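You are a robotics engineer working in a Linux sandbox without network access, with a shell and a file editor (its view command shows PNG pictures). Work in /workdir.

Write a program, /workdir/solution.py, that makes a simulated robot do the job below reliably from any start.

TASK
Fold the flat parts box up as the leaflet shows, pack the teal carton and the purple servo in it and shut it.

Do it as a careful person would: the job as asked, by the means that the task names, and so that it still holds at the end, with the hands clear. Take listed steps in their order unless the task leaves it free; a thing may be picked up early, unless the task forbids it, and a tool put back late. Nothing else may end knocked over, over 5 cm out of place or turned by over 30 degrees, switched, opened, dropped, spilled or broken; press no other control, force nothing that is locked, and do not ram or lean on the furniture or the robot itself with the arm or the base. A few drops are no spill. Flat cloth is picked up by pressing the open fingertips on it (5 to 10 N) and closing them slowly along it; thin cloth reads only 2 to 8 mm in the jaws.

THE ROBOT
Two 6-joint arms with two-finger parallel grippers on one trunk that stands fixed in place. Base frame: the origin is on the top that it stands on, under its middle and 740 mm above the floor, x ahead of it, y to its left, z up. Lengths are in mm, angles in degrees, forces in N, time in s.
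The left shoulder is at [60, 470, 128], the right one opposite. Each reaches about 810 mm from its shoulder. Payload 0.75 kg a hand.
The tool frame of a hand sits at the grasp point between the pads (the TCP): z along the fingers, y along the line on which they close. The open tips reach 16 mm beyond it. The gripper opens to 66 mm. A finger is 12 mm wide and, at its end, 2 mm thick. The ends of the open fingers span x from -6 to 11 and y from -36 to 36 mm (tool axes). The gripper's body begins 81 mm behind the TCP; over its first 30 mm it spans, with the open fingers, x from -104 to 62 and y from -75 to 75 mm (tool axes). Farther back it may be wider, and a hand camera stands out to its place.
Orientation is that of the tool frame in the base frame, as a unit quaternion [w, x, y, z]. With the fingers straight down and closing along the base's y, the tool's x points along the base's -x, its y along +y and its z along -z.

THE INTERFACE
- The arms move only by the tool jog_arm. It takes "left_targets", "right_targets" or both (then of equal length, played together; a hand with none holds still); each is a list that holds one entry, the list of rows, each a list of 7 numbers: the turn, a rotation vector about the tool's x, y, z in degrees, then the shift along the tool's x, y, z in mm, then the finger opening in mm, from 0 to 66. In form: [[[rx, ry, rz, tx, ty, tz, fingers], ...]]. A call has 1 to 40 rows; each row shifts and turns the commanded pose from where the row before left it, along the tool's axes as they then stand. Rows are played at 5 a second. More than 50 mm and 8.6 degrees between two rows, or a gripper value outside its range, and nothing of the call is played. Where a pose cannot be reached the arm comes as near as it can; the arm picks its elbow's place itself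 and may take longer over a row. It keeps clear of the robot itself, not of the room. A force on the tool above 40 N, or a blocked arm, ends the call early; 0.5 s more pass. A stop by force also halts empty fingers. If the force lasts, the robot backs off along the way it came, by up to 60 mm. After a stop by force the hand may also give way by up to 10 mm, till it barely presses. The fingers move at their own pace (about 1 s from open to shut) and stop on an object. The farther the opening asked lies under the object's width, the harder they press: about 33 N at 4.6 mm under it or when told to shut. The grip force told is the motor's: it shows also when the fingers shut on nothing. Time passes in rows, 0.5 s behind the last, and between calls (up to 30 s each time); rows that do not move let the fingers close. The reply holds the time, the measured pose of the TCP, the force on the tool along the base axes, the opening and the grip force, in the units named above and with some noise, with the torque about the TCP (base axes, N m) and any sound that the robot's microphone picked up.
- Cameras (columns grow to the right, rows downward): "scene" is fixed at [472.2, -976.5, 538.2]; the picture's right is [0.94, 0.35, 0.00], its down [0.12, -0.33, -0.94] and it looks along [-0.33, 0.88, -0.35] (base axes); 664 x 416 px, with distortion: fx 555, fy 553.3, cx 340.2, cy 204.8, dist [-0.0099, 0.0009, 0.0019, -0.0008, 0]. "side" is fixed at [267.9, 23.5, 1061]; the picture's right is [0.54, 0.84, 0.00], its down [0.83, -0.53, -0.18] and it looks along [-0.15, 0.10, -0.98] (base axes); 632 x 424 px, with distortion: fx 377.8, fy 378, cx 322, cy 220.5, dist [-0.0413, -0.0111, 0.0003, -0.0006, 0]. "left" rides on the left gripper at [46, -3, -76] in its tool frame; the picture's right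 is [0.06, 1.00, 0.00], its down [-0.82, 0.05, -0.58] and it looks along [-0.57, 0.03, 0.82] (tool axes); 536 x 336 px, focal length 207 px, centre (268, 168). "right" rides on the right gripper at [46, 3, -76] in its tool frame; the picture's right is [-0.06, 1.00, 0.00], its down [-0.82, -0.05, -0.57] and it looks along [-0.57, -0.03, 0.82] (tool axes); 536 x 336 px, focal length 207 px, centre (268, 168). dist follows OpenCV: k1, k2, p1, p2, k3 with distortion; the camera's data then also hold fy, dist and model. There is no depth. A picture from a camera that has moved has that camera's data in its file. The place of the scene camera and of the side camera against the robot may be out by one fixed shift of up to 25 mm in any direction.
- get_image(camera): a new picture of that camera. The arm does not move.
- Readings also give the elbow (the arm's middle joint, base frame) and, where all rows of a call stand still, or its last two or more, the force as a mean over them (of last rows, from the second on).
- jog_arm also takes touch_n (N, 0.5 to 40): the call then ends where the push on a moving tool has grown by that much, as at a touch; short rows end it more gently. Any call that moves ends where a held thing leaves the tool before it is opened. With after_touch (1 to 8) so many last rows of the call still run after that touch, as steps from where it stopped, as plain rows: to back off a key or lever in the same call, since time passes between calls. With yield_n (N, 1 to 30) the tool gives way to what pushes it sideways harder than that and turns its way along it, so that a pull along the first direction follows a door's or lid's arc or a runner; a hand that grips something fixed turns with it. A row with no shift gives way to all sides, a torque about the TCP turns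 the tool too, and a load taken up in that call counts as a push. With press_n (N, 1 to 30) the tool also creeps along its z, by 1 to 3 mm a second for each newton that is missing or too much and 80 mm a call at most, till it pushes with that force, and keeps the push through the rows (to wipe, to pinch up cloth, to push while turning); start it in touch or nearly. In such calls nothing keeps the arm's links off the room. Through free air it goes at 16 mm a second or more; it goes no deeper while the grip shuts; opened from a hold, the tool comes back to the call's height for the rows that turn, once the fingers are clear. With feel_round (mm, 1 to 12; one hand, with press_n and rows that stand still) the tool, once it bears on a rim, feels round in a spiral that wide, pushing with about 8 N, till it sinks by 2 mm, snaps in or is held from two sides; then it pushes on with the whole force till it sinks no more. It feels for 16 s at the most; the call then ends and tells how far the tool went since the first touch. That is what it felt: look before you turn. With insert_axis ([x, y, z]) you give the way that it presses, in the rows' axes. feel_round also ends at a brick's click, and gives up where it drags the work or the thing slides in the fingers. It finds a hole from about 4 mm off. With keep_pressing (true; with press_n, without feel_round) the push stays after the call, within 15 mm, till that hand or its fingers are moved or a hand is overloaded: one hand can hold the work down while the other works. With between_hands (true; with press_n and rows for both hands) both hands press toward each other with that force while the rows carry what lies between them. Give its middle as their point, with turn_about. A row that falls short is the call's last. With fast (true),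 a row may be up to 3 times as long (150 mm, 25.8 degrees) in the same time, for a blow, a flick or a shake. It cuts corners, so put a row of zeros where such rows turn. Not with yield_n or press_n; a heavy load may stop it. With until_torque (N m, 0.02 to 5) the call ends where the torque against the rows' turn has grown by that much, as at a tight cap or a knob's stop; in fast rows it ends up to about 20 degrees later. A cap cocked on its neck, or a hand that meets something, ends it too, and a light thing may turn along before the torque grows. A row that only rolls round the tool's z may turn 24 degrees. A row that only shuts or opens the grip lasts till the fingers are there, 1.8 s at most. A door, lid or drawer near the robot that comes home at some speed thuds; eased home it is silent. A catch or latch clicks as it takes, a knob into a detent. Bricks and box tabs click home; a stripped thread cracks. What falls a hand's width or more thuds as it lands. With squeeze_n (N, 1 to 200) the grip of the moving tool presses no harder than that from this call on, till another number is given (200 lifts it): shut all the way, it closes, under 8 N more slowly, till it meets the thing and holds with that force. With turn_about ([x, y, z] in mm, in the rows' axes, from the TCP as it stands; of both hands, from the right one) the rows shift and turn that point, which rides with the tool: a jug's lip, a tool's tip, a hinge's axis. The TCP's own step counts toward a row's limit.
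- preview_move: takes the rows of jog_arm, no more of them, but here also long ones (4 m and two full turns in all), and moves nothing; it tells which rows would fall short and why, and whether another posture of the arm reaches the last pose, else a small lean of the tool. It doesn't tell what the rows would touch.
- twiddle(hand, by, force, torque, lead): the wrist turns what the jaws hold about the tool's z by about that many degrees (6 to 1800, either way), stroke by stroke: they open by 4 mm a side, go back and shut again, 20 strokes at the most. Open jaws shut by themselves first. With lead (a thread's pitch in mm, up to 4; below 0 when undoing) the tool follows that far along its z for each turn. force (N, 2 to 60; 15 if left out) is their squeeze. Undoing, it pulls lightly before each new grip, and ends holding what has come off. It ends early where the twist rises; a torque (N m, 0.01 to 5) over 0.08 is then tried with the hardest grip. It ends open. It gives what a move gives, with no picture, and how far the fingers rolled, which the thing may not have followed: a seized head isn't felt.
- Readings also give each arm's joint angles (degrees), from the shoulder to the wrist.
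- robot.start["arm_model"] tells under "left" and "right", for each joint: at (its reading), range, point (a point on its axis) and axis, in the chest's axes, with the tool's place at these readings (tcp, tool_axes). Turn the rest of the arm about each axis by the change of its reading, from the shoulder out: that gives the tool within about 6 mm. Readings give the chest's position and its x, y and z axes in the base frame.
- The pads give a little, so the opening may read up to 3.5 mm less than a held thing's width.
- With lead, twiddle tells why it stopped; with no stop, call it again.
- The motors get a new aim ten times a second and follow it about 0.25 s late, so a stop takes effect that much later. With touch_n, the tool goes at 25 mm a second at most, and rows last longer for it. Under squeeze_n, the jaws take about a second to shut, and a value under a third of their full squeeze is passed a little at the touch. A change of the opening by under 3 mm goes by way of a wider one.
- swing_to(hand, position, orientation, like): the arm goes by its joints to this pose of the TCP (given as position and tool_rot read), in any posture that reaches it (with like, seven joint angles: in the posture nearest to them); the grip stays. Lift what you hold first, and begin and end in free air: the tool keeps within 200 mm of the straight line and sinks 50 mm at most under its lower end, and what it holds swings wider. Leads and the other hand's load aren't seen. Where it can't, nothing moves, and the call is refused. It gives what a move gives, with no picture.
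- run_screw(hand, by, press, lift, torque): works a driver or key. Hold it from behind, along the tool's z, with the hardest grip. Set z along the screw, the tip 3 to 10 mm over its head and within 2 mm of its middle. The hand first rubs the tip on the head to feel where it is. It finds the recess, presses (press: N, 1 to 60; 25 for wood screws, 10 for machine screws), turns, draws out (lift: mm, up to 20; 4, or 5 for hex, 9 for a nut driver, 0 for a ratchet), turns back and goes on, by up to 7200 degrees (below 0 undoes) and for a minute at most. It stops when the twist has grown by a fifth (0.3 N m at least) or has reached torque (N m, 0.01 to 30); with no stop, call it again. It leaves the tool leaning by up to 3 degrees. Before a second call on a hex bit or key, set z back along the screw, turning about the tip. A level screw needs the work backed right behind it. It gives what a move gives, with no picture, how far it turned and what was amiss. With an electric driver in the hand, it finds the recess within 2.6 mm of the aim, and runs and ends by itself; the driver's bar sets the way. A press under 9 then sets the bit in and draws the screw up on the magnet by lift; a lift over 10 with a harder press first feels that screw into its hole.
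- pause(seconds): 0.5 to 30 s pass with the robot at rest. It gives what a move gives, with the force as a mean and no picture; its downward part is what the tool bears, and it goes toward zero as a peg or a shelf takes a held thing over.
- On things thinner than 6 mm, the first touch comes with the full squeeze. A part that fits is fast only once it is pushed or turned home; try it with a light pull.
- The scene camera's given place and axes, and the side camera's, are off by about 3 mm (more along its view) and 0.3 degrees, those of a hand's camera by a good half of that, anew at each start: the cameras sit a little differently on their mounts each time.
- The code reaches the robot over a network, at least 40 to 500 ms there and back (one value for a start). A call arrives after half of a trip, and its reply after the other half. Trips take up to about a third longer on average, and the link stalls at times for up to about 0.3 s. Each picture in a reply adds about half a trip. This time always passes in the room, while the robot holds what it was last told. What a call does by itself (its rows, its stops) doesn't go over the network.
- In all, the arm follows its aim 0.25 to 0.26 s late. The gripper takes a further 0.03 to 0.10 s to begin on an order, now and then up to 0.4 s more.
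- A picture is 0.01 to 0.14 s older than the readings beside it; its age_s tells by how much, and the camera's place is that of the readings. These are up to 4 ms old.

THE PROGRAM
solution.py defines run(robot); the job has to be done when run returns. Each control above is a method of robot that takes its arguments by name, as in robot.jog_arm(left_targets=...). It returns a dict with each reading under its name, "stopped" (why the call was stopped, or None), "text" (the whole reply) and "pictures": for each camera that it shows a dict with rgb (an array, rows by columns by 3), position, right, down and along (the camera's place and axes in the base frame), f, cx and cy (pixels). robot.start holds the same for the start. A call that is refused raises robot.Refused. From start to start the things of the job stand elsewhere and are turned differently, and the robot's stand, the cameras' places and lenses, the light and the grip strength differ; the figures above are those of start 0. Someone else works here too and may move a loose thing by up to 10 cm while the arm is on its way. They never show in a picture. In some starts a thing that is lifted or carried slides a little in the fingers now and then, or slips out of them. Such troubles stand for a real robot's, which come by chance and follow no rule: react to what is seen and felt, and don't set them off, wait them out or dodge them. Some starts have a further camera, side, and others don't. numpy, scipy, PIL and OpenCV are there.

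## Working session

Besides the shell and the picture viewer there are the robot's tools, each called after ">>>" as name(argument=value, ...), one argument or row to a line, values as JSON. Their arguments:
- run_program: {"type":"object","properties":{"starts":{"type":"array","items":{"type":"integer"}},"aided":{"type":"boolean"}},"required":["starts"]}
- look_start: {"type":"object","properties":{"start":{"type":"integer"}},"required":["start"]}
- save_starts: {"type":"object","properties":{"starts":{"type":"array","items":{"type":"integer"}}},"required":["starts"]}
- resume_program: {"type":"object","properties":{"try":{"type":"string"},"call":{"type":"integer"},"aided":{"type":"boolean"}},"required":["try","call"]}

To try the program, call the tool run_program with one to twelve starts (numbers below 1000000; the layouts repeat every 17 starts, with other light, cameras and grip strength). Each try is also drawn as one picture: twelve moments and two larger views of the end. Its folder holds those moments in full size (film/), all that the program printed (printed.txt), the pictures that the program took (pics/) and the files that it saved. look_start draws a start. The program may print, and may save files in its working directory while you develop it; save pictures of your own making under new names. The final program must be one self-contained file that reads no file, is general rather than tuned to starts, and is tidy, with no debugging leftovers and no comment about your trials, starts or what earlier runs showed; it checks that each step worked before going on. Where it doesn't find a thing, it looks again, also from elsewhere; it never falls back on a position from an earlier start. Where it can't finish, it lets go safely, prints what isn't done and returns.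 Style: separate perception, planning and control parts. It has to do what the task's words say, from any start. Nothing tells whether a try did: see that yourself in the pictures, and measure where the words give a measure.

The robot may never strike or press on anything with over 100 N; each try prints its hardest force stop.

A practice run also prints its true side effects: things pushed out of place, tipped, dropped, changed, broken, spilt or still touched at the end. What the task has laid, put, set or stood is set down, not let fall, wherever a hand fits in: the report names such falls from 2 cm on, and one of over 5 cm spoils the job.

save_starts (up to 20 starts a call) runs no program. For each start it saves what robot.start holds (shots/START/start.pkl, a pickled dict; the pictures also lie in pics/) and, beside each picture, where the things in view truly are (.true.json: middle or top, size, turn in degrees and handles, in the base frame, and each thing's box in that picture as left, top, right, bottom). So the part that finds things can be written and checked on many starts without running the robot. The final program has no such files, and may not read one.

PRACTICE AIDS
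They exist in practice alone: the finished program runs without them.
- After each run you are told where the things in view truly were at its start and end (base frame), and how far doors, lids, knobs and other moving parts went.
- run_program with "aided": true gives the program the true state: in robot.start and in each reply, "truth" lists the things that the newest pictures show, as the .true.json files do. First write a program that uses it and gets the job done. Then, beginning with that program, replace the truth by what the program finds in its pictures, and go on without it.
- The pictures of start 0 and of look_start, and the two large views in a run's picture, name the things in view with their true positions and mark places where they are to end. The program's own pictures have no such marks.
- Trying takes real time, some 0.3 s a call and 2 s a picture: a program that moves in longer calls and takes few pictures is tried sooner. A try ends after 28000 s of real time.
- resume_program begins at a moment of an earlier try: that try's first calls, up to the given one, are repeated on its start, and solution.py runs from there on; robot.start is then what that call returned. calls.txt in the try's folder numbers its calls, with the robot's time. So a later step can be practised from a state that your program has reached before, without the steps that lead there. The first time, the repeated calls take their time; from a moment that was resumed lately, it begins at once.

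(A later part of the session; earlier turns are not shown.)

```bash
cd /workdir; cat src/q_pack.py src/s_lid.py src/t_job.py
```

```text
class Packing(Bench):
    """Finding the things, and moving the two items with the far hand."""

    def survey(self):
        """Find the blank; the half of the table that it lies on gives each hand its part."""
        tracker = self.tracker
        for view in ((130, 250, 195), (90, 300, 230), (190, 200, 230)):
            for hand in sorted(HANDS, key=lambda each: abs(self.arms.tool(each).origin[1])):
                self.arms.travel(hand, self.overview(hand, *view))
            shots, fits = {hand: self.arms.shot(hand) for hand in HANDS}, {}
            for hand, side in zip(HANDS, (1, -1)):
                yaws = 90 - side * 90 + np.arange(-56, 57, 4)
                fits[hand] = tracker.fit_anywhere(shots[hand], vec(110, side * 190, 0), 161, yaws)
            self.near, self.far = sorted(HANDS, key=lambda each: -fits[each].score)
            log('  survey', [(h, ii(f.state[[0, 1, 5]]), ii(f[:2])) for h, f in fits.items()])
            if fits[self.near].score > 25:
                break
        else:
            raise Unfinished("the flat box is not to be seen")
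        self.lane = 1.0 if self.near == "left" else -1.0
        tracker.adopt(shots[self.near], fits[self.near])
        for item in (CARTON, SERVO):
            if not any(self.spot(shots[hand], item) for hand in (self.far, self.near)):
                self.seek(item)

    def spot(self, shot, item, level=0.0):
        """Note where a picture shows the item; tells whether it does."""
        found = find_item(shot, self.tracker.camera(shot), item, vec(100, -self.lane * 130, 0), 300, level)
        log('  spot', item.name, found and (ii([*found.place[:2], found.yaw]), round(found.quality, 2)), true_item(shot, item))
        if found:
            self.sightings[item.name] = found
        return bool(found)

    def seek(self, item):
        """Look for the item from several places."""
        for view in ((130, 250, 170), (60, 270, 170), (170, 150, 170), (110, 330, 170), (200, 60, 170)):
            self.arms.travel(self.far, self.overview(self.far, *view), height=150)
            if self.spot(self.arms.shot(self.far), item):
                return
        raise Unfinished(f"the {item.name} is not to be seen")

    def grips(self, item):
        """Ways to take the item, as turns from its own yaw, the roomiest first."""
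        def awkwardness(way):
            tool = self.grip(item, way, 3).frame
            corners = tool([(-104, 0, -96), (62, 0, -96), (0, 75, -96), (0, -75, -96)])
            room = np.linalg.norm(corners[:, :2], axis=1).min()
            rolled = abs(self.arms.roll(self.far, tool))
            return rolled / 4 + 3 * max(0, rolled - 150) + 3 * max(0, 70 - room) + (60 if way % 180 else 0)

        return sorted(range(0, 360, 180 if item is CARTON else 90), key=awkwardness)

    def grip(self, item, way, height):
        """The open hand over the item; close to the mast it leans away from that."""
        place, yaw, _ = self.sightings[item.name]
        level = turn((yaw + way) * Z)
        lean = unit(place * [1, 1, 0]) @ level * np.interp(norm(place[:2]), (110, 180), (16, 0))
        axes = level @ turn([-np.clip(lean[1], -5, 5), lean[0], 0]) @ np.column_stack([X, -Y, -Z])
        return self.at(place + Z * height, axes, OPEN, frame=BASE)

    def line_up(self, item, attempt):
        """Bring the open fingers right over the item, looking again at each step."""
        hand, arms, height, last = self.far, self.arms, 80, None
        for _ in range(7):
            ways = self.grips(item)
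            way = ways[attempt // 2 % len(ways)]
            if last is not None and height < 50:
                way = min(ways, key=lambda each: abs(wrap(self.sightings[item.name].yaw + each - last)))
            aimed, last = self.grip(item, way, height), self.sightings[item.name].yaw + way
            if height > 50:
                arms.travel(hand, aimed, height=115)
            else:
                arms.settle(hand, aimed)
            if not self.spot(arms.shot(hand), item):
                self.seek(item)
                height = 80
                continue
            way = min(ways, key=lambda each: abs(wrap(self.sightings[item.name].yaw + each - last)))
            miss = arms.tool(hand).relative(self.grip(item, way, height).frame)
            off, turned = norm(miss.origin[:2]), norm(rotation_vector(miss.axes))
            if height < 50 and abs(miss.origin[1]) < 4 and off < 8 and turned < 7:
                return way
            height = 34 if off < 40 and turned < 40 else 80
        raise Snag(f"the hand does not line up with the {item.name}")

    def pick_up(self, item, attempt):
        """Take the item; gives the tool's place in the item's frame."""
        hand, arms = self.far, self.arms
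        way = self.line_up(item, attempt)
        arms.move(hand, [self.grip(item, way, 10)], step=10)
        arms.press(hand, 3, [STILL] * 8)
        table = arms.tool(hand)(Z * TIP)[2]
        log('  touch', round(table))
        if table > 14:
            raise Snag(f"a finger came down on the {item.name}")
        arms.move(hand, [arms.shifted(hand, Z * 3), Pose(None, 0), STILL])
        if not self.has_hold():
            raise Snag(f"the fingers missed the {item.name}")
        self.carried = item
        place, yaw, _ = self.sightings[item.name]
        lying = Frame(turn((yaw + way) * Z), place)
        held = lying.relative(arms.tool(hand))
        return Frame(held.axes, held.origin - vec(0, held(Z * TIP)[1], held(Z * TIP)[2] - 3))

    def has_hold(self):
        return 12 < self.arms.opening(self.far) < 60

    def carry(self, poses):
        self.arms.move(self.far, poses + [STILL], step=22, turn_step=7)
        if not self.has_hold():
            name, self.carried = self.carried.name, None
            raise Snag(f"the {name} slipped out of the fingers")

    def carry_to(self, held, place, height):
        """Take what is held to this height over a place, rising on the way."""
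        hand, arms = self.far, self.arms
        here, there = arms.goal(hand), Frame(place.axes, place.origin + Z * height).carry(held)
        rolled = arms.roll(hand, there) - arms.roll(hand, here)
        halfway = (here.origin + there.origin) / 2 * [1, 1, 0] + Z * there.origin[2]
        up = there.origin[2] - here.origin[2] if self.is_by_tray(here.origin) else min(height, 36)
        self.carry([arms.shifted(hand, Z * up), Pose(Frame(turn(rolled / 2 * Z) @ here.axes, halfway)), Pose(there)])

    def is_by_tray(self, point):
        return self.tracker.angle("front") > 45 and self.tracker.box().inside(point)[1] > -230

    def is_in_the_way(self, item):
        return -self.lane * self.sightings[item.name].place[1] < 140

    def free_place(self, item):
        """A bare spot between the mast and the far arm, away from the other item."""
        own = self.sightings[item.name].place
        other = self.sightings[(SERVO if item is CARTON else CARTON).name].place
        places = [vec(x, -self.lane * y, 0) for x in range(15, 91, 15) for y in range(175, 296, 15)]
        return min(places, key=lambda place: norm(place - own) + 0.7 * abs(place[0] - 75)
                   + 10 * max(0, 110 - norm(place - other)))

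    def put_aside(self, item, attempt):
        hand, arms = self.far, self.arms
        arms.travel(hand, self.grip(item, self.grips(item)[attempt // 2 % 2], 80), height=115)
        if not self.spot(arms.shot(hand), item):
            self.seek(item)
        if self.is_in_the_way(item):
            held = self.pick_up(item, attempt)
            place = Frame(self.station(0, 0).axes @ turn(-90 * Z), self.free_place(item))
            self.carry_to(held, place, 36)
            self.carry([Pose(Frame(place.axes, place.origin + Z * 9).carry(held))])
            self.set_down()
            if not self.spot(arms.shot(hand), item):
                self.seek(item)
        return not self.is_in_the_way(item)

    def clear_work_place(self):
        for item in sorted((CARTON, SERVO), key=lambda each: -abs(self.sightings[each.name].place[1])):
            if -self.lane * self.sightings[item.name].place[1] < 175:
                self.insist(self.far, f"the {item.name} could not be put aside", self.put_aside, item, attempts=5)
        self.arms.travel(self.far, self.overview(self.far, 190, 250, 170))

    def is_packed(self, item):
        x, y, _ = self.tracker.box().inside(self.sightings[item.name].place)
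        return abs(x) < 80 and abs(y) < 72

    def look_into_tray(self, item):
        shot = self.arms.shot(self.far)
        self.tracker.correct(shot, loose=True)
        return self.spot(shot, item, BOARD) and self.is_packed(item)

    def pack_item(self, item, x, attempt):
        hand, arms = self.far, self.arms
        if attempt:
            arms.travel(hand, self.at((0, -10, 110), self.across(hand), OPEN))
            if self.look_into_tray(item):
                return True
            self.seek(item)
        held = self.pick_up(item, attempt)

        def place():
            return self.tracker.box().carry(Frame(self.across(hand) @ np.diag([1, -1, -1]), vec(x, -6, BOARD)))

        def over(height):
            return Pose(Frame(place().axes, place().origin + Z * height).carry(held))

        self.carry_to(held, place(), 76)
        for _ in range(3):
            aimed = place().origin
            self.look(hand)
            if norm(place().origin - aimed) < 30:
                break
            self.carry([over(76)])
        arms.settle(hand, over(70), tolerance=4)
        self.carry([over(10)])
        self.set_down()
        return self.look_into_tray(item)

    def pack(self):
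        self.let_go(self.far)
        self.look(self.far)
        for item, x in ((CARTON, -32), (SERVO, 47)):
            self.insist(self.far, f"the {item.name} is not packed", self.pack_item, item, self.lane * x, attempts=6)


class Closing(Bench):
    """Back wall, wings, flap and lid."""

    def rock_tray(self, attempt):
        """Rock the tray back by its front wall, so that the table creases the back wall."""
        hand, arms, tracker, station = self.near, self.arms, self.tracker, self.station(160, 25)

        def grip(z, opening, frame=None):
            return self.at((0, -78, z), self.across(hand), opening, frame=frame)

        def tipped(angle):
            axes = turn(-angle * X)
            return grip(26, 0, station.carry(Frame(axes, WALL_Y * Y - axes @ (WALL_Y * Y))))

        self.hover(hand, lambda: grip(115, OPEN), height=200 if attempt else 115)
        arms.settle(hand, grip(80, 36))
        arms.follow(hand, [grip(27, 36)], step=15)
        arms.move(hand, [Pose(None, 0), STILL])
        self.dev(hand)
        if not 4 < arms.opening(hand) < 16 or self.tip(hand)[2] > 45:
            arms.move(hand, [Pose(None, 36), STILL])
            raise Snag("the fingers missed the front wall")
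        arms.follow(hand, [grip(28, 0, station)] * 2, step=15)
        tracker.place_box(*station.origin[:2], heading(station.axes[:, 0]), 6, 3)
        arms.move(hand, [tipped(a) for a in range(7, 85, 7)], step=20)
        self.dev(hand)
        arms.wait(4)
        arms.move(hand, [tipped(a) for a in range(70, 9, -10)], step=25)
        arms.move(hand, [tipped(0), STILL], step=6)
        arms.move(hand, [Pose(None, 36), STILL])
        arms.lift(hand, 150, OPEN)
        tracker.loosen_box(8, 3)
        tracker.expect("lid", 3, 3)
        tracker.doubt("back", -2, 60, 28)
        self.hover(hand, lambda: self.at((0, 60, 190), self.across(hand), OPEN))
        tracker.expect("back", tracker.angle("back"), 3)
        return tracker.angle("back") > 14

    def tip_tray(self):
        self.arms.travel(self.far, self.overview(self.far, 200, 275, 180))
        self.let_go(self.near)
        self.insist(self.near, "the back wall does not rise", self.rock_tray)

    def hold_floor(self):
        self.hold(self.far, 0, -8, self.across(self.far, -10), opening=40, newtons=22)

    def on_flap(self, hand, back, lid, flap, opening=0, y=316, lean=None):
        """A grip on the flap's free edge. With `lean`, the hand leans so instead of along the flap."""
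        flap = flap if lean is None else 90 - lean - back - lid
        return self.riding("flap", (0, y, 1.5), self.across(hand, 90), opening, {"back": back, "lid": lid, "flap": flap})

    def steer_lid(self, attempt):
        """Take the lid by its flap and steer it: first the lid's crease, then the back wall."""
        hand, arms, tracker = self.near, self.arms, self.tracker

        def reach_for(y):
            slack = max(0.0, 65 - tracker.angle("back") - tracker.angle("lid"))
            return self.riding("flap", (0, y, 1.5), self.across(hand, 90 - slack), OPEN, {"flap": 0})

        self.hover(hand, lambda: reach_for(375), height=280 if attempt else 250)
        arms.settle(hand, reach_for(358), tolerance=5)
        arms.move(hand, [reach_for(316), Pose(None, 0), STILL], step=15)
        self.dev(hand)
        arms.move(hand, [self.on_flap(hand, *folds, 0) for folds in ((22, 45), (16, 75), (10, 98))] + [STILL] * 15, step=12)
        self.dev(hand)
        arms.move(hand, [self.on_flap(hand, *folds, 0, lean=-8) for folds in ((35, 62), (60, 40), (80, 28), (95, 20))]
                  + [STILL] * 20, step=12)
        self.dev(hand)
        arms.wait(6)
        arms.move(hand, [self.on_flap(hand, 70, 32, 0, lean=-8), self.on_flap(hand, 46, 44, 8), Pose(None, OPEN), STILL,
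                         self.on_flap(hand, 46, 44, 0, OPEN, 375), STILL], step=15)
        tracker.expect("back", 44, 4)
        tracker.doubt("lid", -20, 75, 50)
        tracker.expect("flap", 0, 3)
        return self.measure(hand, "lid") > 30

    def raise_back_wall(self):
        self.arms.travel(self.near, self.at((0, 270, 260), self.across(self.near, 15), OPEN), height=260)
        self.hold_floor()
        self.insist(self.near, "the lid does not rise", self.steer_lid, height=300)

    def twist_wing(self, s, attempt):
        hand, arms, name = self.near, self.arms, ("wing", s)
        start = self.tracker.angle(name)

        def grip(y, opening, angle=start, lead=0.0):
            axes = turn(-s * lead * Y) @ np.column_stack([-s * X, -s * Z, -Y])
            return self.riding(name, (s * 129, y, 1.5), axes, opening, {name: angle})

        self.hover(hand, lambda: grip(335, OPEN), height=280)
        arms.settle(hand, grip(300, 50), tolerance=4)
        arms.follow(hand, [grip(249, 50)], step=15)
        arms.move(hand, [Pose(None, 0), STILL])
        self.dev(hand)
        arms.move(hand, [grip(249, 0, a, a / 7) for a in range(16, 155, 15) if a > start], step=12)
        self.dev(hand)
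        arms.wait(10 + 10 * attempt)
        arms.move(hand, [grip(249, 0, a) for a in (135, 120, 105, 94)]
                  + [Pose(None, 26), STILL, grip(330, 26, 94), grip(345, OPEN, 94), STILL], step=15)
        self.tracker.doubt(name, 0, 110, 87)
        self.tracker.expect("lid", self.tracker.angle("lid"), 4)
        return self.measure(hand, name) > 82 - 2 * attempt

    def at_hinge(self, back, lid, gap=0.0, up=0.0):
        """The upper finger on the lid near its hinge, the lower one ready behind the back wall."""
        tip = self.on_panel("lid", (0, LID_Y + 27, 0), back=back, lid=lid) + (0, gap, up)
        return self.at(tip, self.across(self.near, np.interp(lid, (53, 90), (51, 22))), 36, -Y)

    def behind_hinge(self, gap, up):
        return self.at_hinge(self.tracker.angle("back"), self.tracker.angle("lid"), gap, up)

    def fold_wings(self):
        for s in (-1, 1):
            self.insist(self.near, "a wing of the lid is not folded", self.twist_wing, s, height=300)
        self.arms.travel(self.near, self.behind_hinge(70, 130)._replace(opening=OPEN), height=290)

    def facing_lid(self):
        """A pose from which the far hand sees the raised lid from the front."""
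        return self.at((0, -150, 130), self.axes(self.far, 0, -55), OPEN)

    def back_up_hinge(self):
        hand, arms = self.near, self.arms
        self.tracker.loosen_folds(2)
        self.hover(self.far, self.facing_lid)
        arms.move(hand, [self.behind_hinge(60, 130), self.behind_hinge(50, 50), self.behind_hinge(25, 2)], step=15)
        arms.follow(hand, [self.behind_hinge(8, 0), self.behind_hinge(0, 0)], most=(6, 6, 8))
        self.dev(hand)

    def twist_flap(self, attempt):
        hand, arms, tracker = self.far, self.arms, self.tracker
        self.hover(hand, lambda: self.at((0, -40, 230), self.across(hand, -45), OPEN), height=200)
        back, lid, start = (tracker.angle(name) for name in ("back", "lid", "flap"))
        lean = -max(38, back + lid + start - 90)

        def reach_for(y, short):
            pose = self.riding("flap", (0, y, 1.5), self.across(hand, back + lid + start + lean), OPEN, {})
            return Pose(Frame(pose.frame.axes, pose.frame(-short * Z)))

        arms.move(hand, [reach_for(322, 70), STILL], step=20)
        arms.follow(hand, [reach_for(322, 35), reach_for(316, 0)], step=12)
        self.dev(hand)
        arms.move(hand, [self.on_flap(hand, back, lid, 0, lean=lean), STILL], step=5)
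        self.dev(hand)
        arms.move(hand, [self.on_flap(hand, back, lid, a) for a in (50, 65, 80, 95, 110) if a > start], step=10)
        self.dev(hand)
        arms.wait(6)
        arms.move(hand, [self.on_flap(hand, back, lid, a) for a in (95, 80, 62)]
                  + [Pose(None, 46), STILL, self.on_flap(hand, back, lid, 62, 46, 375)], step=12)
        tracker.loosen_box(10, 3)
        tracker.loosen_folds(2)
        tracker.doubt("flap", -5, 100, 58)
        arms.travel(hand, self.facing_lid(), height=200)
        return self.measure(hand, "flap") > 42

    def bend_flap(self):
        self.back_up_hinge()
        self.insist(self.far, "the lid's flap is not folded", self.twist_flap, height=260)

    def front_finger(self, y, z, opening=36):
        return self.at((0, y, z), self.axes(self.far, 0, -55), opening)

    def lower_lid(self):
        """The far hand stops the tray; the near one rights the back wall and tips the lid."""
        hand, arms, tracker = self.near, self.arms, self.tracker
        arms.move(self.far, [self.front_finger(-135, 90)], step=20)
        arms.settle(self.far, self.front_finger(-105, 46), tolerance=4)
        arms.follow(self.far, [self.front_finger(-83, 46)])
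        for back in (55, 70, 82, 90):
            arms.follow(hand, [self.at_hinge(back, 53)], most=(6, 8, 8))
        self.dev(hand)
        for lid in (60, 66):
            arms.follow(hand, [self.at_hinge(90, lid)], most=(6, 8, 10))
        self.dev(hand)
        tracker.covered += [("ear", s, 1) for s in (-1, 1)]
        tracker.expect("back", 88, 3)
        tracker.expect("lid", 63, 4)

    def flap_edge(self):
        return self.on_panel("flap", (0, 341, 0))

    def push_flap_in(self, attempt):
        """Bend the flap on until its edge slips behind the front wall."""
        hand, arms, tracker = self.far, self.arms, self.tracker
        arms.move(hand, [self.front_finger(-125, max(50, self.tip(hand)[2])),
                         self.front_finger(-130, 100, OPEN), STILL], step=10)
        tracker.loosen_box(5, 1.5)
        self.look(hand)
        _, y, z = self.on_panel("flap", (0, FLAP_Y + 30, 0))
        log('flap at', ii((y, z)), 'edge', ii(self.flap_edge()))
        arms.settle(hand, self.front_finger(y - 12, z + 6), tolerance=4)
        for point in ((y + 4, z - 2), (-72, max(z - 4, 86)), (-63, 86), (-64, 74), (-67, 66)):
            arms.follow(hand, [self.front_finger(*point)], step=4)
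            self.dev(hand)
        arms.relax(hand)
        arms.move(hand, [self.front_finger(-100, 80), self.front_finger(-130, 100, OPEN), STILL], step=8)
        tracker.expect("lid", 79, 4)
        tracker.doubt("flap", 40, 115, 90)
        self.measure(hand, "flap")
        log('edge', ii(self.flap_edge()))
        return self.flap_edge()[1] > -80

    def tuck_flap(self):
        self.insist(self.far, "the flap is not tucked in", self.push_flap_in)

    def press_lid(self, attempt):
        hand, arms = self.far, self.arms
        axes = self.axes(hand, 0, -25)
        arms.move(hand, [self.front_finger(-110, 125)], step=20)
        arms.settle(hand, self.at((0, -58, 120), axes, 36), tolerance=4)
        for z in (90, 78, 68, 63 - 2 * attempt):
            arms.follow(hand, [self.at((0, -58, z), axes, 36)], step=5)
            self.dev(hand)
        arms.wait(3)
        arms.lift(hand, 110)
        self.tracker.expect("flap", 90, 3)
        self.tracker.doubt("lid", 55, 97, 89)
        arms.move(hand, [self.front_finger(-130, 100, OPEN), STILL], step=20)
        return self.tracker.angle("back") + self.measure(hand, "lid") > 175

    def shut_lid(self):
        self.insist(self.far, "the lid is not shut", self.press_lid)
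        arms = self.arms
        arms.move(self.near, [arms.shifted(self.near, self.tracker.box().axes @ vec(0, 25, 30))], step=5)
        arms.lift(self.near, 170)
        self.dev(self.near)


class Job(Packing, Folding, Closing):
    def steps(self):
        return [("find the box and the two items", self.survey),
                ("clear the work place", self.clear_work_place),
                ("fold the sides up", self.fold_sides),
                ("turn the back ears in", self.fold_back_ears),
                ("turn the front ears in", self.fold_front_ears),
                ("raise the front wall", self.fold_front),
                ("square the sides", self.advance),
                ("click the inner wall home", self.tuck_inner_wall),
                ("crease the back wall", self.tip_tray),
                ("raise the lid", self.raise_back_wall),
                ("fold the lid's wings", self.fold_wings),
                ("pack the carton and the servo", self.pack),
                ("fold the lid's flap", self.bend_flap),
                ("lower the lid", self.lower_lid),
                ("tuck the flap in", self.tuck_flap),
                ("shut the lid", self.shut_lid)]

    def withdraw(self):
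        """Set down what is held, let go and get both hands clear."""
        if self.carried:
            self.set_down()
        for hand in HANDS:
            if self.arms.opening(hand) < 20 and hand not in self.arms.pressing:
                self.arms.move(hand, [Pose(None, 30), STILL])
            self.arms.lift(hand, max(170, self.arms.tool(hand).origin[2] + 40))


def run(robot):
    job = Job(robot, robot.start)
    steps = job.steps()
    for number, (title, step) in enumerate(steps):
        try:
            step()
        except (Unfinished, robot.Refused) as trouble:
            job.withdraw()
            print(f"Stopped: {trouble}. Not done:", "; ".join(title for title, _ in steps[number:]))
            return
        print(f"{job.arms.reading['time']:4.0f} s  done: {title}")
```

```bash
cd /workdir; cat dev/hook.py dev/lib.py; cat dev/C; cat src/a_geometry.py src/b_model.py; grep -n "def raise_front_wall" -A48 tmp/src_066/r_fold.py
```

```text
exec(open('/workdir/dev/lib.py').read())
import builtins,copy
_lf=open('log.txt','a')
def log(*a): builtins.print(*a,file=_lf,flush=True)
def ii(v): return '('+' '.join('%.0f'%a for a in v)+')'
class Counter:
    def __init__(s,r,n=0): s.r=r; s.n=n; s.last=None; s.Refused=r.Refused; s.start=r.start
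    def __getattr__(s,k):
        f=getattr(s.r,k)
        def g(**kw):
            s.n+=1; s.last=f(**kw)
            if s.last.get('stopped'): log(f'   !{s.n}',s.last['stopped'][:60])
            for l in s.last['text'].split('\n'):
                if any(w in l.lower() for w in('sound','click','heard','thud')): log('   SOUND',l[:100])
            return s.last
        return g
G={'job':None,'k':0,'shot':None}
_move=Arms.move
def move(self,hand,poses,**kw):
    ok=_move(self,hand,poses,**kw); r=self.reading; j=G['job']
    fr=sys._getframe(1)
    while fr.f_code.co_name in("press","follow","travel","settle","carry"): fr=fr.f_back
    who=fr.f_code.co_name+str(fr.f_lineno)
    extra=[l[:110] for l in r['text'].split('\n') if not l.startswith(('time','left_','right_','chest','left joints','right joints','stopped in','stops so far'))]
    quiet=G.get('quiet') or fr.f_code.co_name in('travel','settle','lift','hold')+G.get('mute',())
    if not quiet or not ok or extra:
        B=j.tracker.box(); lag=(tool_frame(r,hand).origin-self.aim[hand].origin)@B.axes
        log(f"#{self.robot.n} {who} {'N' if hand==j.near else 'F'} {ii(j.tip(hand))} lag{ii(lag)} F{ii(self.force(hand)@B.axes)} g{self.opening(hand):.0f}", '' if ok else 'q'+ii(np.array(r[hand+'_joint angles'])[[0,1,3,4,5,6]]),(r['stopped'] or '')[:70],*extra)
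    if not ok:
        G['fails']=G.get('fails',0)+1
        if G['fails']>G.get('maxfails',1): raise RuntimeError('dev: too many failed moves')
    return ok
Arms.move=move
_shot=Arms.shot
def shot(self,hand):
    s=_shot(self,hand); G['k']+=1; r=self.robot.last; s.truth=r.get('truth'); s.k=G['k']
    pickle.dump(dict(cam=hand,pic=r['pictures'][hand],truth=s.truth,r={k:v for k,v in self.reading.items() if k not in('pictures','text')},prior=(self.tracker.state.copy(),self.tracker.covariance.copy()),votes=copy.deepcopy(self.tracker.votes),cov=list(self.tracker.covered),me=list(self.mount_errors[hand])),open(f"shot{G['k']:03d}.pkl",'wb'))
    return s
Arms.shot=shot
_correct=Tracker.correct
def correct(self,s,*a,**k):
    before=self.state.copy(); opened=list(self.votes); ok=_correct(self,s,*a,**k); b,ang=truth_of(s.truth); st=self.state
    cv2.imwrite(f"ov{s.k:03d}.jpg",overlay(self,s))
    if G.get('cheat',0)>1 and b and norm(st[:2]-b['centre'][:2])>8: log('  CHEATPOS',ii(st[[0,1,5]])); self.state[:2]=b['centre'][:2]; self.state[self.ERROR[s.hand][:3]]=before[self.ERROR[s.hand][:3]]
    old=G.setdefault('ang',{}); txt=[]
    for n in NAMES[1:]:
        e=self.angle(n); t=ang.get(n)
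        if t is None:
            if abs(e-old.get(n,0))>2.5: txt.append(f"{short(n)}~{e:.0f}"); old[n]=e
        elif abs(t-old.get(n,0))>2.5 or abs(t-e)>4 or n in opened:
            txt.append(f"{short(n)}={t:.0f}/{e:.0f}"+(f"[{self.margins.get(n,0):.0f}]" if n in opened else '')); old[n]=t
        if t is not None:
            G.setdefault('true',{})[n]=t
            if G.get('cheat') and n not in self.votes and abs(t-e)>G.get('tol',6): self.assume([18+NAMES.index(n)],t,2)
    if not(G.get('quiet') and ok and not txt): log(f"  L{s.k}{s.hand[0]} {'' if ok else 'LOST'} {self.quality[0]:.0f}/{self.quality[1]} {ii(st[[0,1,5]])}",('T'+ii([*b['centre'][:2],b['yaw']])+(f" tilt{b['tilt']}" if b['tilt'] else '')) if b else '',*txt)
    return ok
Tracker.correct=correct
def peek(j,*cams):
    for c in cams:
        r=j.arms.robot.get_image(camera=c); b,ang=truth_of(r.get('truth'))
        log('  peek',c,b and (ii([*b['centre'],b['yaw']]),b['tilt']),*[f"{short(n)}={t:.0f}" for n,t in ang.items() if abs(t)>1])
def begin(robot,resume=None):
    if resume:
        d=pickle.load(open(glob.glob('/workdir/runs/'+resume[0]+'*')[0]+f'/state_{resume[1]}.pkl','rb'))
        c=Counter(robot,d['n']); r=c.pause(seconds=.5); j=Job(c,r); j.__dict__.update(d['job']); j.sightings={a:Sighting(*b) for a,b in j.sightings.items()}; j.tracker.covered=d.get('cov',[])
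        j.tracker.state,j.tracker.covariance=d['T']; j.arms.asked=d['asked']; j.arms.mount_errors=d['me']; j.arms.pressing=d.get('pressing',{j.far:25})
        for h in HANDS:
            j.arms.aim[h]=Frame(*d['aim'][h]); off=j.arms.aim[h].relative(tool_frame(r,h))
            if norm(off.origin)>14 or norm(rotation_vector(off.axes))>4: log('reaim',h,ii(off.origin),ii(rotation_vector(off.axes))); j.arms.aim[h]=tool_frame(r,h)
    else:
        c=Counter(robot); j=Job(c,robot.start)
    G['job']=j; return j
def from_truth(j):
    b,_=truth_of(j.arms.robot.start['truth']); j.tracker.place_box(*b['centre'][:2],b['yaw'],4,2)
    j.lane=np.sign(b['centre'][1]); j.near,j.far=HANDS if j.lane>0 else HANDS[::-1]
    g=j.arms.goal(j.far); j.arms.move(j.far,[Pose(Frame(g.axes,vec(220,-j.lane*260,220)))],free=True)
def stages(j,*names):
    for n in names:
        a=j.arms; log(f"== {n} call {a.robot.n} t{a.reading['time']:.0f}")
        pickle.dump(dict(sig=(a.reading['time'],list(a.reading['left_position'])+list(a.reading['right_position'])),n=a.robot.n,job={k:({a:tuple(b) for a,b in v.items()} if k=='sightings' else v) for k,v in j.__dict__.items() if k not in('arms','tracker')},T=(j.tracker.state,j.tracker.covariance),cov=j.tracker.covered,asked=a.asked,me=a.mount_errors,pressing=a.pressing,aim={h:tuple(a.aim[h]) for h in HANDS}),open(f'state_{n}.pkl','wb'))
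        if n=='end': break
        try: getattr(j,n)()
        except Unfinished as e: log('UNFINISHED',e); break

_measure=Job.measure
def measure(self,hand,name,*a,**k):
    e=_measure(self,hand,name,*a,**k); t=G.get('true',{}).get(name)
    if G.get('cheat') and t is not None and abs(t-e)>6:
        log('  CHEAT',short(name),round(e),t); self.tracker.expect(name,t,2); e=t
    return e
Job.measure=measure

def true_angle(j,name,cam='scene'):
    r=j.arms.robot.get_image(camera=cam); return truth_of(r.get('truth'))[1].get(name)

def dev(self,hand): now(self,hand)
Job.dev=dev

_pick=Job.pick_up_edge
def pick(self,*a,**k):
    r=_pick(self,*a,**k); log(f'  picked {r:.0f}'); return r
Job.pick_up_edge=pick

def resync(j):
    A={}; B=None
    for c in('scene','left','right'):
        b,ang=truth_of(j.arms.robot.get_image(camera=c).get('truth')); A.update(ang); B=b or B
    j.tracker.place_box(*B['centre'][:2],B['yaw'],3,1)
    for n,t in A.items(): j.tracker.assume([18+NAMES.index(n)],t,2)
    G['ang']=dict(A); G['nowang']=dict(A)
    log('  resync',ii([*B['centre'],B['yaw']]),*[f"{short(n)}={t:.0f}" for n,t in A.items() if abs(t)>1])
def now(j,cam='scene'):
    b,ang=truth_of(j.arms.robot.get_image(camera=cam).get('truth')); old=G.setdefault('nowang',{})
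    log('  now',b and 'T'+ii([*b['centre'],b['yaw'],b['tilt']]),*[f"{short(n)}={t:.0f}" for n,t in ang.items() if abs(t-old.get(n,0))>1.5]); old.update(ang)
    return b,ang
def reaim(j):
    for h in HANDS: j.arms.aim[h]=tool_frame(j.arms.reading,h)
def ee(j,txt,hand=None,names=(('side',-1),('side',1),('ear',-1,-1),('ear',1,-1),'front','top','inner')):
    hand=hand or j.far; a=j.arms; B=j.tracker.box()
    b,ang=truth_of(a.robot.get_image(camera=hand).get('truth'))
    log(txt,'t%.0f'%a.reading['time'],*[f"{short(n)}={ang[n]:.0f}" for n in names if n in ang],ii(j.tip(hand)),'F'+ii(a.force(hand)@B.axes),'g%.0f'%a.opening(hand),'lean'+ii(np.degrees(np.arcsin(-(B.axes.T@a.tool(hand).axes[:,2])[:2]))),b and 'T'+ii([*b['centre'],b['yaw'],b['tilt']]))

def true_item(shot,item):
    return [ii([*t['centre'],t['yaw'],t['tilt']]) for t in (shot.truth or []) if t['name']==item.name]
def dev(self,hand):
    fr=sys._getframe(1); n=fr.f_code.co_name
    names=('back','lid','flap',('wing',-1),('wing',1)) if n in vars(Closing) else (('side',-1),('side',1),('ear',-1,-1),('ear',1,-1),'front','top','inner') if n!='fold_ear' else (('side',fr.f_locals['s']),fr.f_locals['name'])
    ee(self,'  >'+n[:6]+str(fr.f_lineno),hand,names if n not in('raise_front_wall','close_double_wall','tip_inner_wall','seat_tabs') or G.get('allnames') else names[4:])
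Job.dev=dev
ALL=['survey','clear_work_place','fold_sides','fold_back_ears','fold_front_ears','fold_front','advance','tuck_inner_wall','tip_tray','raise_back_wall','fold_wings','pack','bend_flap','lower_lid','tuck_flap','shut_lid']
def span(a='survey',b='shut_lid'): return ALL[ALL.index(a):ALL.index(b)+1]+['end']
def true_box():
    b,_=truth_of(G['job'].arms.robot.last.get('truth')); return b and 'T'+ii([*b['centre'][:2],b['yaw']])
def auto(robot):
    """resume from whichever saved state matches the moment"""
    best=None
    for f in glob.glob('/workdir/runs/*/state_*.pkl'):
        if int(f.split('/')[3][:3])<66: continue
        d=pickle.load(open(f,'rb'))
        if 'sig' in d: e=abs(d['sig'][0]-robot.start['time'])/20+norm(np.subtract(d['sig'][1],robot.start['left_position']+robot.start['right_position']))
        else: e=10+sum(norm(d['aim'][h][1]-robot.start[h+'_position']) for h in HANDS)
        if best is None or e<best[0]: best=(e,f)
    log('auto',best); p=best[1].split('/'); st=p[4][6:-4]
    return begin(robot,(p[3],st)),st
import glob,pickle,sys,time,os
os.environ['OPENBLAS_NUM_THREADS']='1'
exec(compile(''.join(open(f).read() for f in sorted(glob.glob('/workdir/src/[a-z]_*.py'))),'/workdir/tmp/built.py','exec'))
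open('/workdir/tmp/built.py','w').write(''.join(open(f).read() for f in sorted(glob.glob('/workdir/src/[a-z]_*.py'))))
np.set_printoptions(precision=1,suppress=True,linewidth=200)
TN={'front wall':'front','wall top':'top','inner wall':'inner','back wall':'back','lid':'lid','lid flap':'flap'}
for s_,w_ in((-1,'left'),(1,'right')):
    TN[w_+' side']=('side',s_); TN[w_+' lid wing']=('wing',s_); TN[w_+' front ear']=('ear',s_,-1); TN[w_+' back ear']=('ear',s_,1)
def short(n): return n if isinstance(n,str) else n[0][0]+''.join('+' if a>0 else '-' for a in n[1:])
def truth_of(tr):
    b=None; a={}
    for t in tr or []:
        n=t['name'].replace('flat parts box','').strip()
        if n=='': b=t
        elif n in TN: a[TN[n]]=t['now']
    return b,a
def overlay(T,shot,state=None,k=2):
    st=T.state if state is None else state
    im=cv2.resize(shot.rgb[...,::-1],None,fx=k,fy=k); f=T.match(shot,st,np.arange(len(EDGES.panel)),4)
    cs,_=cv2.findContours(cv2.resize((~shot.free).astype(np.uint8),None,fx=k,fy=k),cv2.RETR_LIST,cv2.CHAIN_APPROX_SIMPLE); cv2.drawContours(im,cs,-1,(255,128,0),1)
    if f:
        o,s,v=T.peaks(f)
        for p,a,b in zip(f.pixels,s,v):
            if b: cv2.circle(im,tuple((p*k).astype(int)),3,(0,200,0) if a>.42 else(0,0,255),-1)
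    return im
def sheet(ims,cols=3,W=600,name='/workdir/tmp/m.png'):
    ims=[cv2.resize(a,(W,int(W*ims[0].shape[0]/ims[0].shape[1])),interpolation=cv2.INTER_AREA) for a in ims]
    while len(ims)%cols: ims.append(ims[0]*0)
    cv2.imwrite(name,np.vstack([np.hstack(ims[i:i+cols]) for i in range(0,len(ims),cols)]))
#!/bin/bash
# compact log: dev/C RUNGLOB [from-stage]
for r in /workdir/runs/$1*; do echo "# $(basename $r)"; sed -n "/== ${2:-}/,\$p" $r/log.txt | sed 's/  */ /g; s/ [es][-+][-+]*=[-0-9]*\(\/[-0-9]*\)\?\(\[[-0-9]*\]\)\?//g' | cut -c1-${W:-150} | head -${N:-200}; done
"""Fold the flat parts box, pack the teal carton and the purple servo, and shut the lid.

Parts: geometry, box model, perception, control, planning.
Lengths are in mm, angles in degrees, forces in N.
"""
from collections import namedtuple

import cv2
import numpy as np
from scipy.ndimage import gaussian_filter1d, minimum_filter1d
from scipy.spatial.transform import Rotation

# ======================================================================================
# Geometry
# ======================================================================================

X, Y, Z = np.eye(3)
HANDS = ("left", "right")
TIP = 15.5  # from the TCP to the fingertips
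OPEN = 66.0


class Unfinished(Exception):
    """A step of the job cannot be done."""


class Snag(Unfinished):
    """One attempt at a step went wrong; another may do."""


def vec(*values):
    return np.array(values, float)


def norm(v):
    return float(np.linalg.norm(v))


def unit(v):
    return np.asarray(v, float) / np.linalg.norm(v)


def sin(degrees):
    return np.sin(np.radians(degrees))


def cos(degrees):
    return np.cos(np.radians(degrees))


def heading(v):
    return float(np.degrees(np.arctan2(v[1], v[0])))


def wrap(degrees, period=360.0):
    return (degrees + period / 2) % period - period / 2


def turn(rotation_vector):
    """The rotation matrix of a rotation vector in degrees."""
    return cv2.Rodrigues(np.radians(np.asarray(rotation_vector, float)))[0]


def rotation_vector(matrix):
    return Rotation.from_matrix(matrix).as_rotvec(degrees=True)


class Frame(namedtuple("Frame", "axes origin")):
    """A rigid placement; calling it maps points from inside it to outside."""

    def __call__(self, points):
        return np.asarray(points, float) @ self.axes.T + self.origin

    def inside(self, points):
        return (np.asarray(points, float) - self.origin) @ self.axes

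    def carry(self, inner):
        return Frame(self.axes @ inner.axes, self(inner.origin))

    def relative(self, outer):
        return Frame(self.axes.T @ outer.axes, self.inside(outer.origin))


BASE = Frame(np.eye(3), np.zeros(3))


def tool_frame(reading, hand):
    w, x, y, z = reading[hand + "_tool_rot"]
    return Frame(Rotation.from_quat([x, y, z, w]).as_matrix(), vec(*reading[hand + "_position"]))


# ======================================================================================
# Box model
#
# Box frame: origin on the table under the middle of the floor, X to the right side,
# Y towards the lid, Z up. Outlines are those of the flat blank.
# ======================================================================================

BOARD = 3.0
SIDE_X, WALL_Y, EAR_Y = 91.5, 81.5, 78.2
WALL = 58.5
SIDE_EDGE, INNER_EDGE = 150.0, 202.0
LID_Y, FLAP_Y, WING_X = 139.5, 292.3, 86.0

# The outline starts and ends on the hinge; `cut` lists which of its edges are free.
Panel = namedtuple("Panel", "parent outward hinge outline cut")


def build_panels():
    def across(parent, sign, near, far, widths, cut):
        a, b = widths
        outline = [(-a, sign * near), (-b, sign * far), (b, sign * far), (a, sign * near)]
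        return Panel(parent, sign * Y, near, outline, cut)

    panels = {"floor": across(None, 1, -WALL_Y, WALL_Y, (SIDE_X, SIDE_X), ())}
    for s in (-1, 1):
        side = [(SIDE_X, -EAR_Y), (SIDE_EDGE, -EAR_Y), (SIDE_EDGE, EAR_Y), (SIDE_X, EAR_Y)]
        panels["side", s] = Panel("floor", s * X, SIDE_X, [(s * x, y) for x, y in side], (1,))
        for t in (-1, 1):
            ear = [(93.5, EAR_Y), (93.5, 137), (138, 137), (148.5, 117), (148.5, EAR_Y)]
            outline = [(s * x, t * y) for x, y in ear]
            panels["ear", s, t] = Panel(("side", s), t * Y, EAR_Y, outline, range(4))
    panels["front"] = across("floor", -1, WALL_Y, 140, (SIDE_X, SIDE_X), (0, 2))
    panels["top"] = across("front", -1, 140, 146.6, (88, 88), ())
    panels["inner"] = across("top", -1, 146.6, INNER_EDGE, (88, 86), range(3))
    panels["back"] = across("floor", 1, WALL_Y, LID_Y, (SIDE_X, SIDE_X), (0, 2))
    panels["lid"] = across("back", 1, LID_Y, FLAP_Y, (WING_X, WING_X), ())
    panels["flap"] = across("lid", 1, FLAP_Y, 341, (82, 71), range(3))
    for s in (-1, 1):
        wing = [(WING_X, 144), (104, 152), (123, 174), (136, 200), (136, 266), (WING_X, 284)]
        panels["wing", s] = Panel("lid", s * X, WING_X, [(s * x, y) for x, y in wing], range(5))
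    return panels


PANELS = build_panels()
NAMES = list(PANELS)


def panel_frames(angles):
    """Where each panel lies in the box frame, for a list of fold angles in NAMES order."""
    frames = {}
    for (name, panel), angle in zip(PANELS.items(), angles):
        pivot = panel.outward * panel.hinge + Z * BOARD / 2
        axes = turn(angle * vec(panel.outward[1], -panel.outward[0], 0))
        fold = Frame(axes, pivot - axes @ pivot)
        frames[name] = frames[panel.parent].carry(fold) if panel.parent else fold
    return frames


def family(name):
    """The indices of a panel and of all that hang on it."""
    members = [NAMES.index(name)]
    for child, panel in PANELS.items():
        if panel.parent == name:
            members += family(child)
    return members


def build_edges(spacing=12.0):
    """Short pieces of all creases and cut edges: middle, span, outward, panel, is-crease."""
    pieces = []
    for index, panel in enumerate(PANELS.values()):
        corners = np.array([(x, y, BOARD / 2) for x, y in panel.outline])
        lines = [(corners[i], corners[i + 1], False) for i in panel.cut]
        if panel.parent:
            lines.append((corners[-1], corners[0], True))
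        for a, b, crease in lines:
            count = max(1, round(norm(b - a) / spacing))
            outward = unit(np.cross(b - a, Z))
            outward *= np.sign(outward @ (a - corners.mean(0)))
            for i in range(count):
                pieces.append((a + (b - a) * (i + 0.5) / count, (b - a) / count, outward,
                               index, crease))
    columns = [np.array(column) for column in zip(*pieces)]
    return namedtuple("Edges", "middle span outward panel crease")(*columns)


EDGES = build_edges()


def hidden_by_panels(points, eye, frames):
    """Which points (box frame) lie behind some panel, seen from the eye."""
    hidden = np.zeros(len(points), bool)
    for name, panel in PANELS.items():
        start, ends = frames[name].inside(eye), frames[name].inside(points)
        height, heights = start[2] - BOARD / 2, ends[:, 2] - BOARD / 2
        behind = heights * np.sign(height) < -BOARD / 2 - 1
        if not behind.any():
            continue
        share = height / (height - heights[behind])
        hits = start[:2] + share[:, None] * (ends[behind, :2] - start[:2])
        corners = np.array(panel.outline)
        sides, offsets = np.roll(corners, -1, 0) - corners, hits[:, None] - corners
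        cross = sides[:, 0] * offsets[..., 1] - sides[:, 1] * offsets[..., 0]
        hidden[behind] |= (cross > 0).all(1) | (cross < 0).all(1)
    return hidden


199:    def raise_front_wall(self, attempt):
200-        """Curl the inner wall's edge up by friction, get a fingertip under it and push."""
201-        hand, arms, tracker = self.far, self.arms, self.tracker
202-
203-        def finger(y, z, lean=7):
204-            return self.at((0, y, z), self.across(hand, -lean), OPEN, -Y)
205-
206-        def under_wall(front, curl):
207-            _, y, z = self.on_panel("inner", (0, 19 - INNER_EDGE, 0), front=front, top=curl / 2, inner=curl / 2)
208-            return finger(y, z, 24)
209-
210-        self.drag(self.near, self.station(162, 200), tolerance=20)
211-        self.hover(hand, lambda: finger(-170, 90), height=100)
212-        for _ in range(4):
213-            self.hover(hand, lambda: finger(-INNER_EDGE - 7, 40), height=60)
214-            inward = tracker.box().axes @ Y
215-            if tracker.angle("front") > 10:
216-                break
217-            arms.settle(hand, finger(-INNER_EDGE - 7, 7))
218-            arms.press(hand, 4, [STILL] * 7)
219-            arms.press(hand, 2, [arms.shifted(hand, inward * 14), STILL], step=4)
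220-            start = arms.tool(hand).origin
221-            arms.press(hand, 3, [arms.shifted(hand, Z * 52), STILL], direction=inward, step=2)
222-            self.dev(hand)
223-            followed = (arms.tool(hand).origin - start) @ inward
224-            arms.move(hand, [finger(-INNER_EDGE - 12, 30), STILL], step=15, free=True)
225-            tracker.loosen_box(3, 1)
226-            tracker.doubt("top", 0, 40, 10)
227-            self.look(hand)
228-            log('   followed', round(followed))
229-            if followed < 36:
230-                break
231-        arms.settle(hand, finger(-INNER_EDGE - 8, 7, 20), tolerance=4)
232-        arms.press(hand, 3, [STILL] * 6 + [arms.shifted(hand, inward * 18)], step=4)
233-        arms.move(hand, [finger(12 - INNER_EDGE, 10, 24), under_wall(0, 35), under_wall(3, 52), under_wall(10, 64)],
234-                  step=4, turn_step=2)
235-        arms.move(hand, [under_wall(a, 66) for a in (20, 30, 40, 50, 60, 70, 79)] + [STILL] * 8, step=6)
236-        self.dev(hand)
237-        arms.move(hand, [under_wall(70, 50), finger(-150, 100, 20), finger(-160, 130, 20), STILL], step=20)
238-        tracker.loosen_box(4, 1)
239-        tracker.expect("top", 8, 5)
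240-        tracker.doubt("front", -2, 95, 45)
241-        return self.measure(hand, "front", [self.view(hand, 0, -150, 140, -10)]) > 30
242-
243-    def fold_front(self):
244-        self.insist(self.far, "the front wall does not rise", self.raise_front_wall, attempts=4)
245-
246-    def set_side(self, s, attempt):
247-        """Creases stick: a side that was pushed out stays up again once it is pushed back."""
```

```bash
cd /workdir; ls runs | tail -20; cat runs/071*/log.txt | cut -c1-170; ls start0/pics; ls tmp | head -60
```

```text
063_start28
063_start32
064_start28
064_start33
064_start36
064_start39
065_start12
066_start38
066_start44
066_start46
066_start47
066_start50
066_start53
066_start56
066_start57
067_start44
068_start44
069_start44
070_start44
071_start44
reaim left (32 4 -8) (-5 9 3)
reaim right (29 -42 -6) (9 -7 1)
  resync (176 -207 2 -176) e++=-27 e+-=60 e-+=90 s+=89 e--=92 s-=79
== fold_front call 187 t331
  >grip_s1572 t348 s-=79 s+=90 e--=92 e+-=60 front=-0 top=0 inner=-0 (93 31 23) F(1 1 0) g2 lean(0 10) T(169 -205 2 -175 0)
   carried (0 -7 19)
  >raise_1606 t366 front=5 top=4 inner=4 (-0 -161 18) F(1 -10 -0) g66 lean(-0 -27) T(162 -188 2 -178 0)
  >raise_1608 t370 front=9 top=27 inner=14 (-3 -137 47) F(0 -15 0) g66 lean(-0 -27) T(162 -189 2 -179 0)
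  >raise_1610 t373 front=8 top=36 inner=12 (1 -119 32) F(2 -15 1) g66 lean(-0 -26) T(162 -189 2 -179 0)
  >raise_1613 t374 front=9 top=36 inner=11 (1 -119 31) F(-1 7 -6) g66 lean(-0 -26) T(162 -189 2 -179 0)
  >raise_1613 t376 front=11 top=36 inner=11 (1 -120 36) F(-0 -2 -9) g66 lean(-1 -25) T(163 -188 2 -179 0)
  >raise_1613 t378 front=18 top=39 inner=9 (-2 -114 51) F(1 -15 -9) g66 lean(-0 -25) T(164 -189 3 -180 1)
  >raise_1613 t380 front=12 top=85 inner=10 (-2 -94 79) F(2 -16 -0) g66 lean(-0 -27) T(164 -190 2 -180 0)
  >raise_1613 t382 front=5 top=45 inner=-0 (-0 -74 87) F(2 -15 -2) g66 lean(-0 -27) T(163 -189 2 -179 0)
  >raise_1613 t384 front=5 top=45 inner=-0 (0 -56 90) F(3 -16 -3) g66 lean(-0 -27) T(163 -189 2 -179 0)
  L4l  47/91 (159 -188 180) T(163 -189 -179) front=5/12[8] top=45/25
   carried (0 -4 18)
  L5l  41/87 (158 -191 182) T(159 -192 -178) front=5/10 top=44/33
  L6l  41/96 (157 -191 182) T(159 -192 -178) front=5/9 top=44/36
  >raise_1606 t406 front=3 top=33 inner=-0 (1 -159 17) F(1 -9 0) g66 lean(-1 -27) T(160 -192 2 -178 0)
  >raise_1608 t409 front=4 top=47 inner=1 (-0 -135 48) F(1 -13 0) g66 lean(-1 -27) T(160 -192 2 -178 0)
  >raise_1610 t412 front=5 top=50 inner=2 (0 -119 31) F(2 -13 2) g66 lean(-1 -27) T(160 -191 2 -178 0)
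  >raise_1613 t414 front=5 top=48 inner=2 (1 -120 30) F(-1 6 -5) g66 lean(-1 -26) T(160 -191 2 -178 0)
  >raise_1613 t416 front=6 top=53 inner=2 (1 -119 37) F(-1 1 -8) g66 lean(-1 -25) T(160 -191 2 -178 0)
  >raise_1613 t418 front=9 top=74 inner=4 (-1 -110 55) F(1 -8 -5) g66 lean(-1 -26) T(160 -192 2 -178 0)
  >raise_1613 t419 front=9 top=90 inner=8 (-3 -93 78) F(1 -16 -1) g66 lean(-0 -27) T(161 -192 2 -179 0)
  >raise_1613 t421 front=5 top=48 inner=0 (-0 -75 87) F(2 -14 -2) g66 lean(-1 -27) T(161 -192 2 -179 0)
  >raise_1613 t423 front=5 top=48 inner=0 (-0 -57 90) F(3 -16 -2) g66 lean(-1 -27) T(161 -192 2 -179 0)
  L7l  48/94 (159 -192 181) T(161 -192 -179) front=5/12[9] top=48/25
   carried (-0 -6 18)
  L8l  46/94 (159 -190 182) T(160 -192 -178) front=5/10 top=48/37 inner=0/5
  L9l  36/96 (159 -190 182) T(160 -191 -178) front=5/9 top=48/38 inner=0/5
  >raise_1606 t445 front=3 top=36 inner=-0 (0 -157 17) F(1 -9 0) g66 lean(-0 -27) T(160 -192 2 -178 0)
  >raise_1608 t448 front=4 top=47 inner=0 (0 -134 47) F(2 -13 1) g66 lean(-0 -27) T(160 -192 2 -178 0)
  >raise_1610 t452 front=5 top=50 inner=2 (0 -119 31) F(1 -11 2) g66 lean(-0 -27) T(160 -191 2 -178 0)
  >raise_1613 t453 front=5 top=49 inner=1 (1 -120 30) F(-0 4 -5) g66 lean(-1 -26) T(160 -191 2 -178 0)
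  >raise_1613 t455 front=6 top=54 inner=1 (0 -119 37) F(-0 -1 -8) g66 lean(-1 -26) T(160 -191 2 -178 0)
  >raise_1613 t457 front=9 top=77 inner=4 (-1 -109 57) F(1 -9 -5) g66 lean(-0 -26) T(161 -192 2 -178 0)
  >raise_1613 t459 front=9 top=91 inner=7 (-1 -93 77) F(1 -15 0) g66 lean(-0 -27) T(161 -192 2 -178 0)
  >raise_1613 t461 front=5 top=50 inner=0 (0 -75 85) F(2 -15 -1) g66 lean(-0 -27) T(161 -192 2 -178 0)
  >raise_1613 t463 front=5 top=50 inner=0 (0 -57 88) F(2 -16 -2) g66 lean(-0 -27) T(161 -192 2 -178 0)
  L10l  47/92 (160 -191 181) T(161 -192 -178) front=5/13[9] top=50/25
   carried (0 -2 14)
  L11l  45/93 (159 -190 181) T(160 -192 -178) front=5/11 top=50/38 inner=0/6
  L12l  46/96 (159 -190 181) T(160 -192 -178) front=5/9 top=50/39 inner=0/6
  >raise_1606 t485 front=2 top=38 inner=-1 (-0 -155 18) F(2 -10 1) g66 lean(-0 -28) T(160 -192 2 -178 0)
  >raise_1608 t488 front=4 top=46 inner=-0 (-1 -134 49) F(1 -12 -0) g66 lean(-0 -28) T(160 -192 2 -178 0)
  >raise_1610 t492 front=4 top=50 inner=1 (0 -118 31) F(1 -11 2) g66 lean(-0 -27) T(160 -192 2 -178 0)
  >raise_1613 t493 front=4 top=50 inner=1 (1 -120 30) F(-0 4 -5) g66 lean(-0 -27) T(160 -192 2 -178 0)
  >raise_1613 t495 front=5 top=52 inner=1 (1 -119 37) F(-1 1 -9) g66 lean(-1 -26) T(160 -192 2 -178 0)
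  >raise_1613 t497 front=8 top=73 inner=3 (-2 -110 56) F(0 -6 -4) g66 lean(-0 -26) T(161 -193 2 -178 0)
  >raise_1613 t499 front=8 top=89 inner=6 (-3 -94 78) F(2 -15 -0) g66 lean(-0 -27) T(161 -193 2 -178 0)
  >raise_1613 t501 front=5 top=50 inner=0 (-2 -75 87) F(3 -13 -1) g66 lean(-0 -27) T(161 -193 2 -178 0)
  >raise_1613 t503 front=5 top=50 inner=0 (-1 -57 90) F(1 -16 -2) g66 lean(-0 -27) T(161 -193 2 -178 0)
  L13l  46/92 (161 -192 181) T(161 -193 -178) front=5/14[10] top=50/25
UNFINISHED the front wall does not rise
  peek scene ('(161 -193 2 -178)', 0) s+=90 e++=-27 e+-=60 top=50 front=5 e--=92 e-+=90 s-=80
000_left.json
000_left.png
000_right.json
000_right.png
000_scene.json
000_scene.png
000_side.json
000_side.png
T.npy
a.png
b.png
bench.pkl
bench.py
built.py
c.png
comp.py
e1.py
e2.py
e3.py
e4.py
f25.png
f44.png
fits.pkl
ft0.png
it0.py
it1.py
lay.py
lay2.py
m.png
m2.png
m2.py
mv.py
old_pinch.py
rect.py
ref.pkl
ref.py
ref2.py
scene0.png
scene1.png
sh.py
sh2.py
side0.png
side1.png
src_061
src_063
src_066
sw.py
tips.py
tr.py
v.py
```

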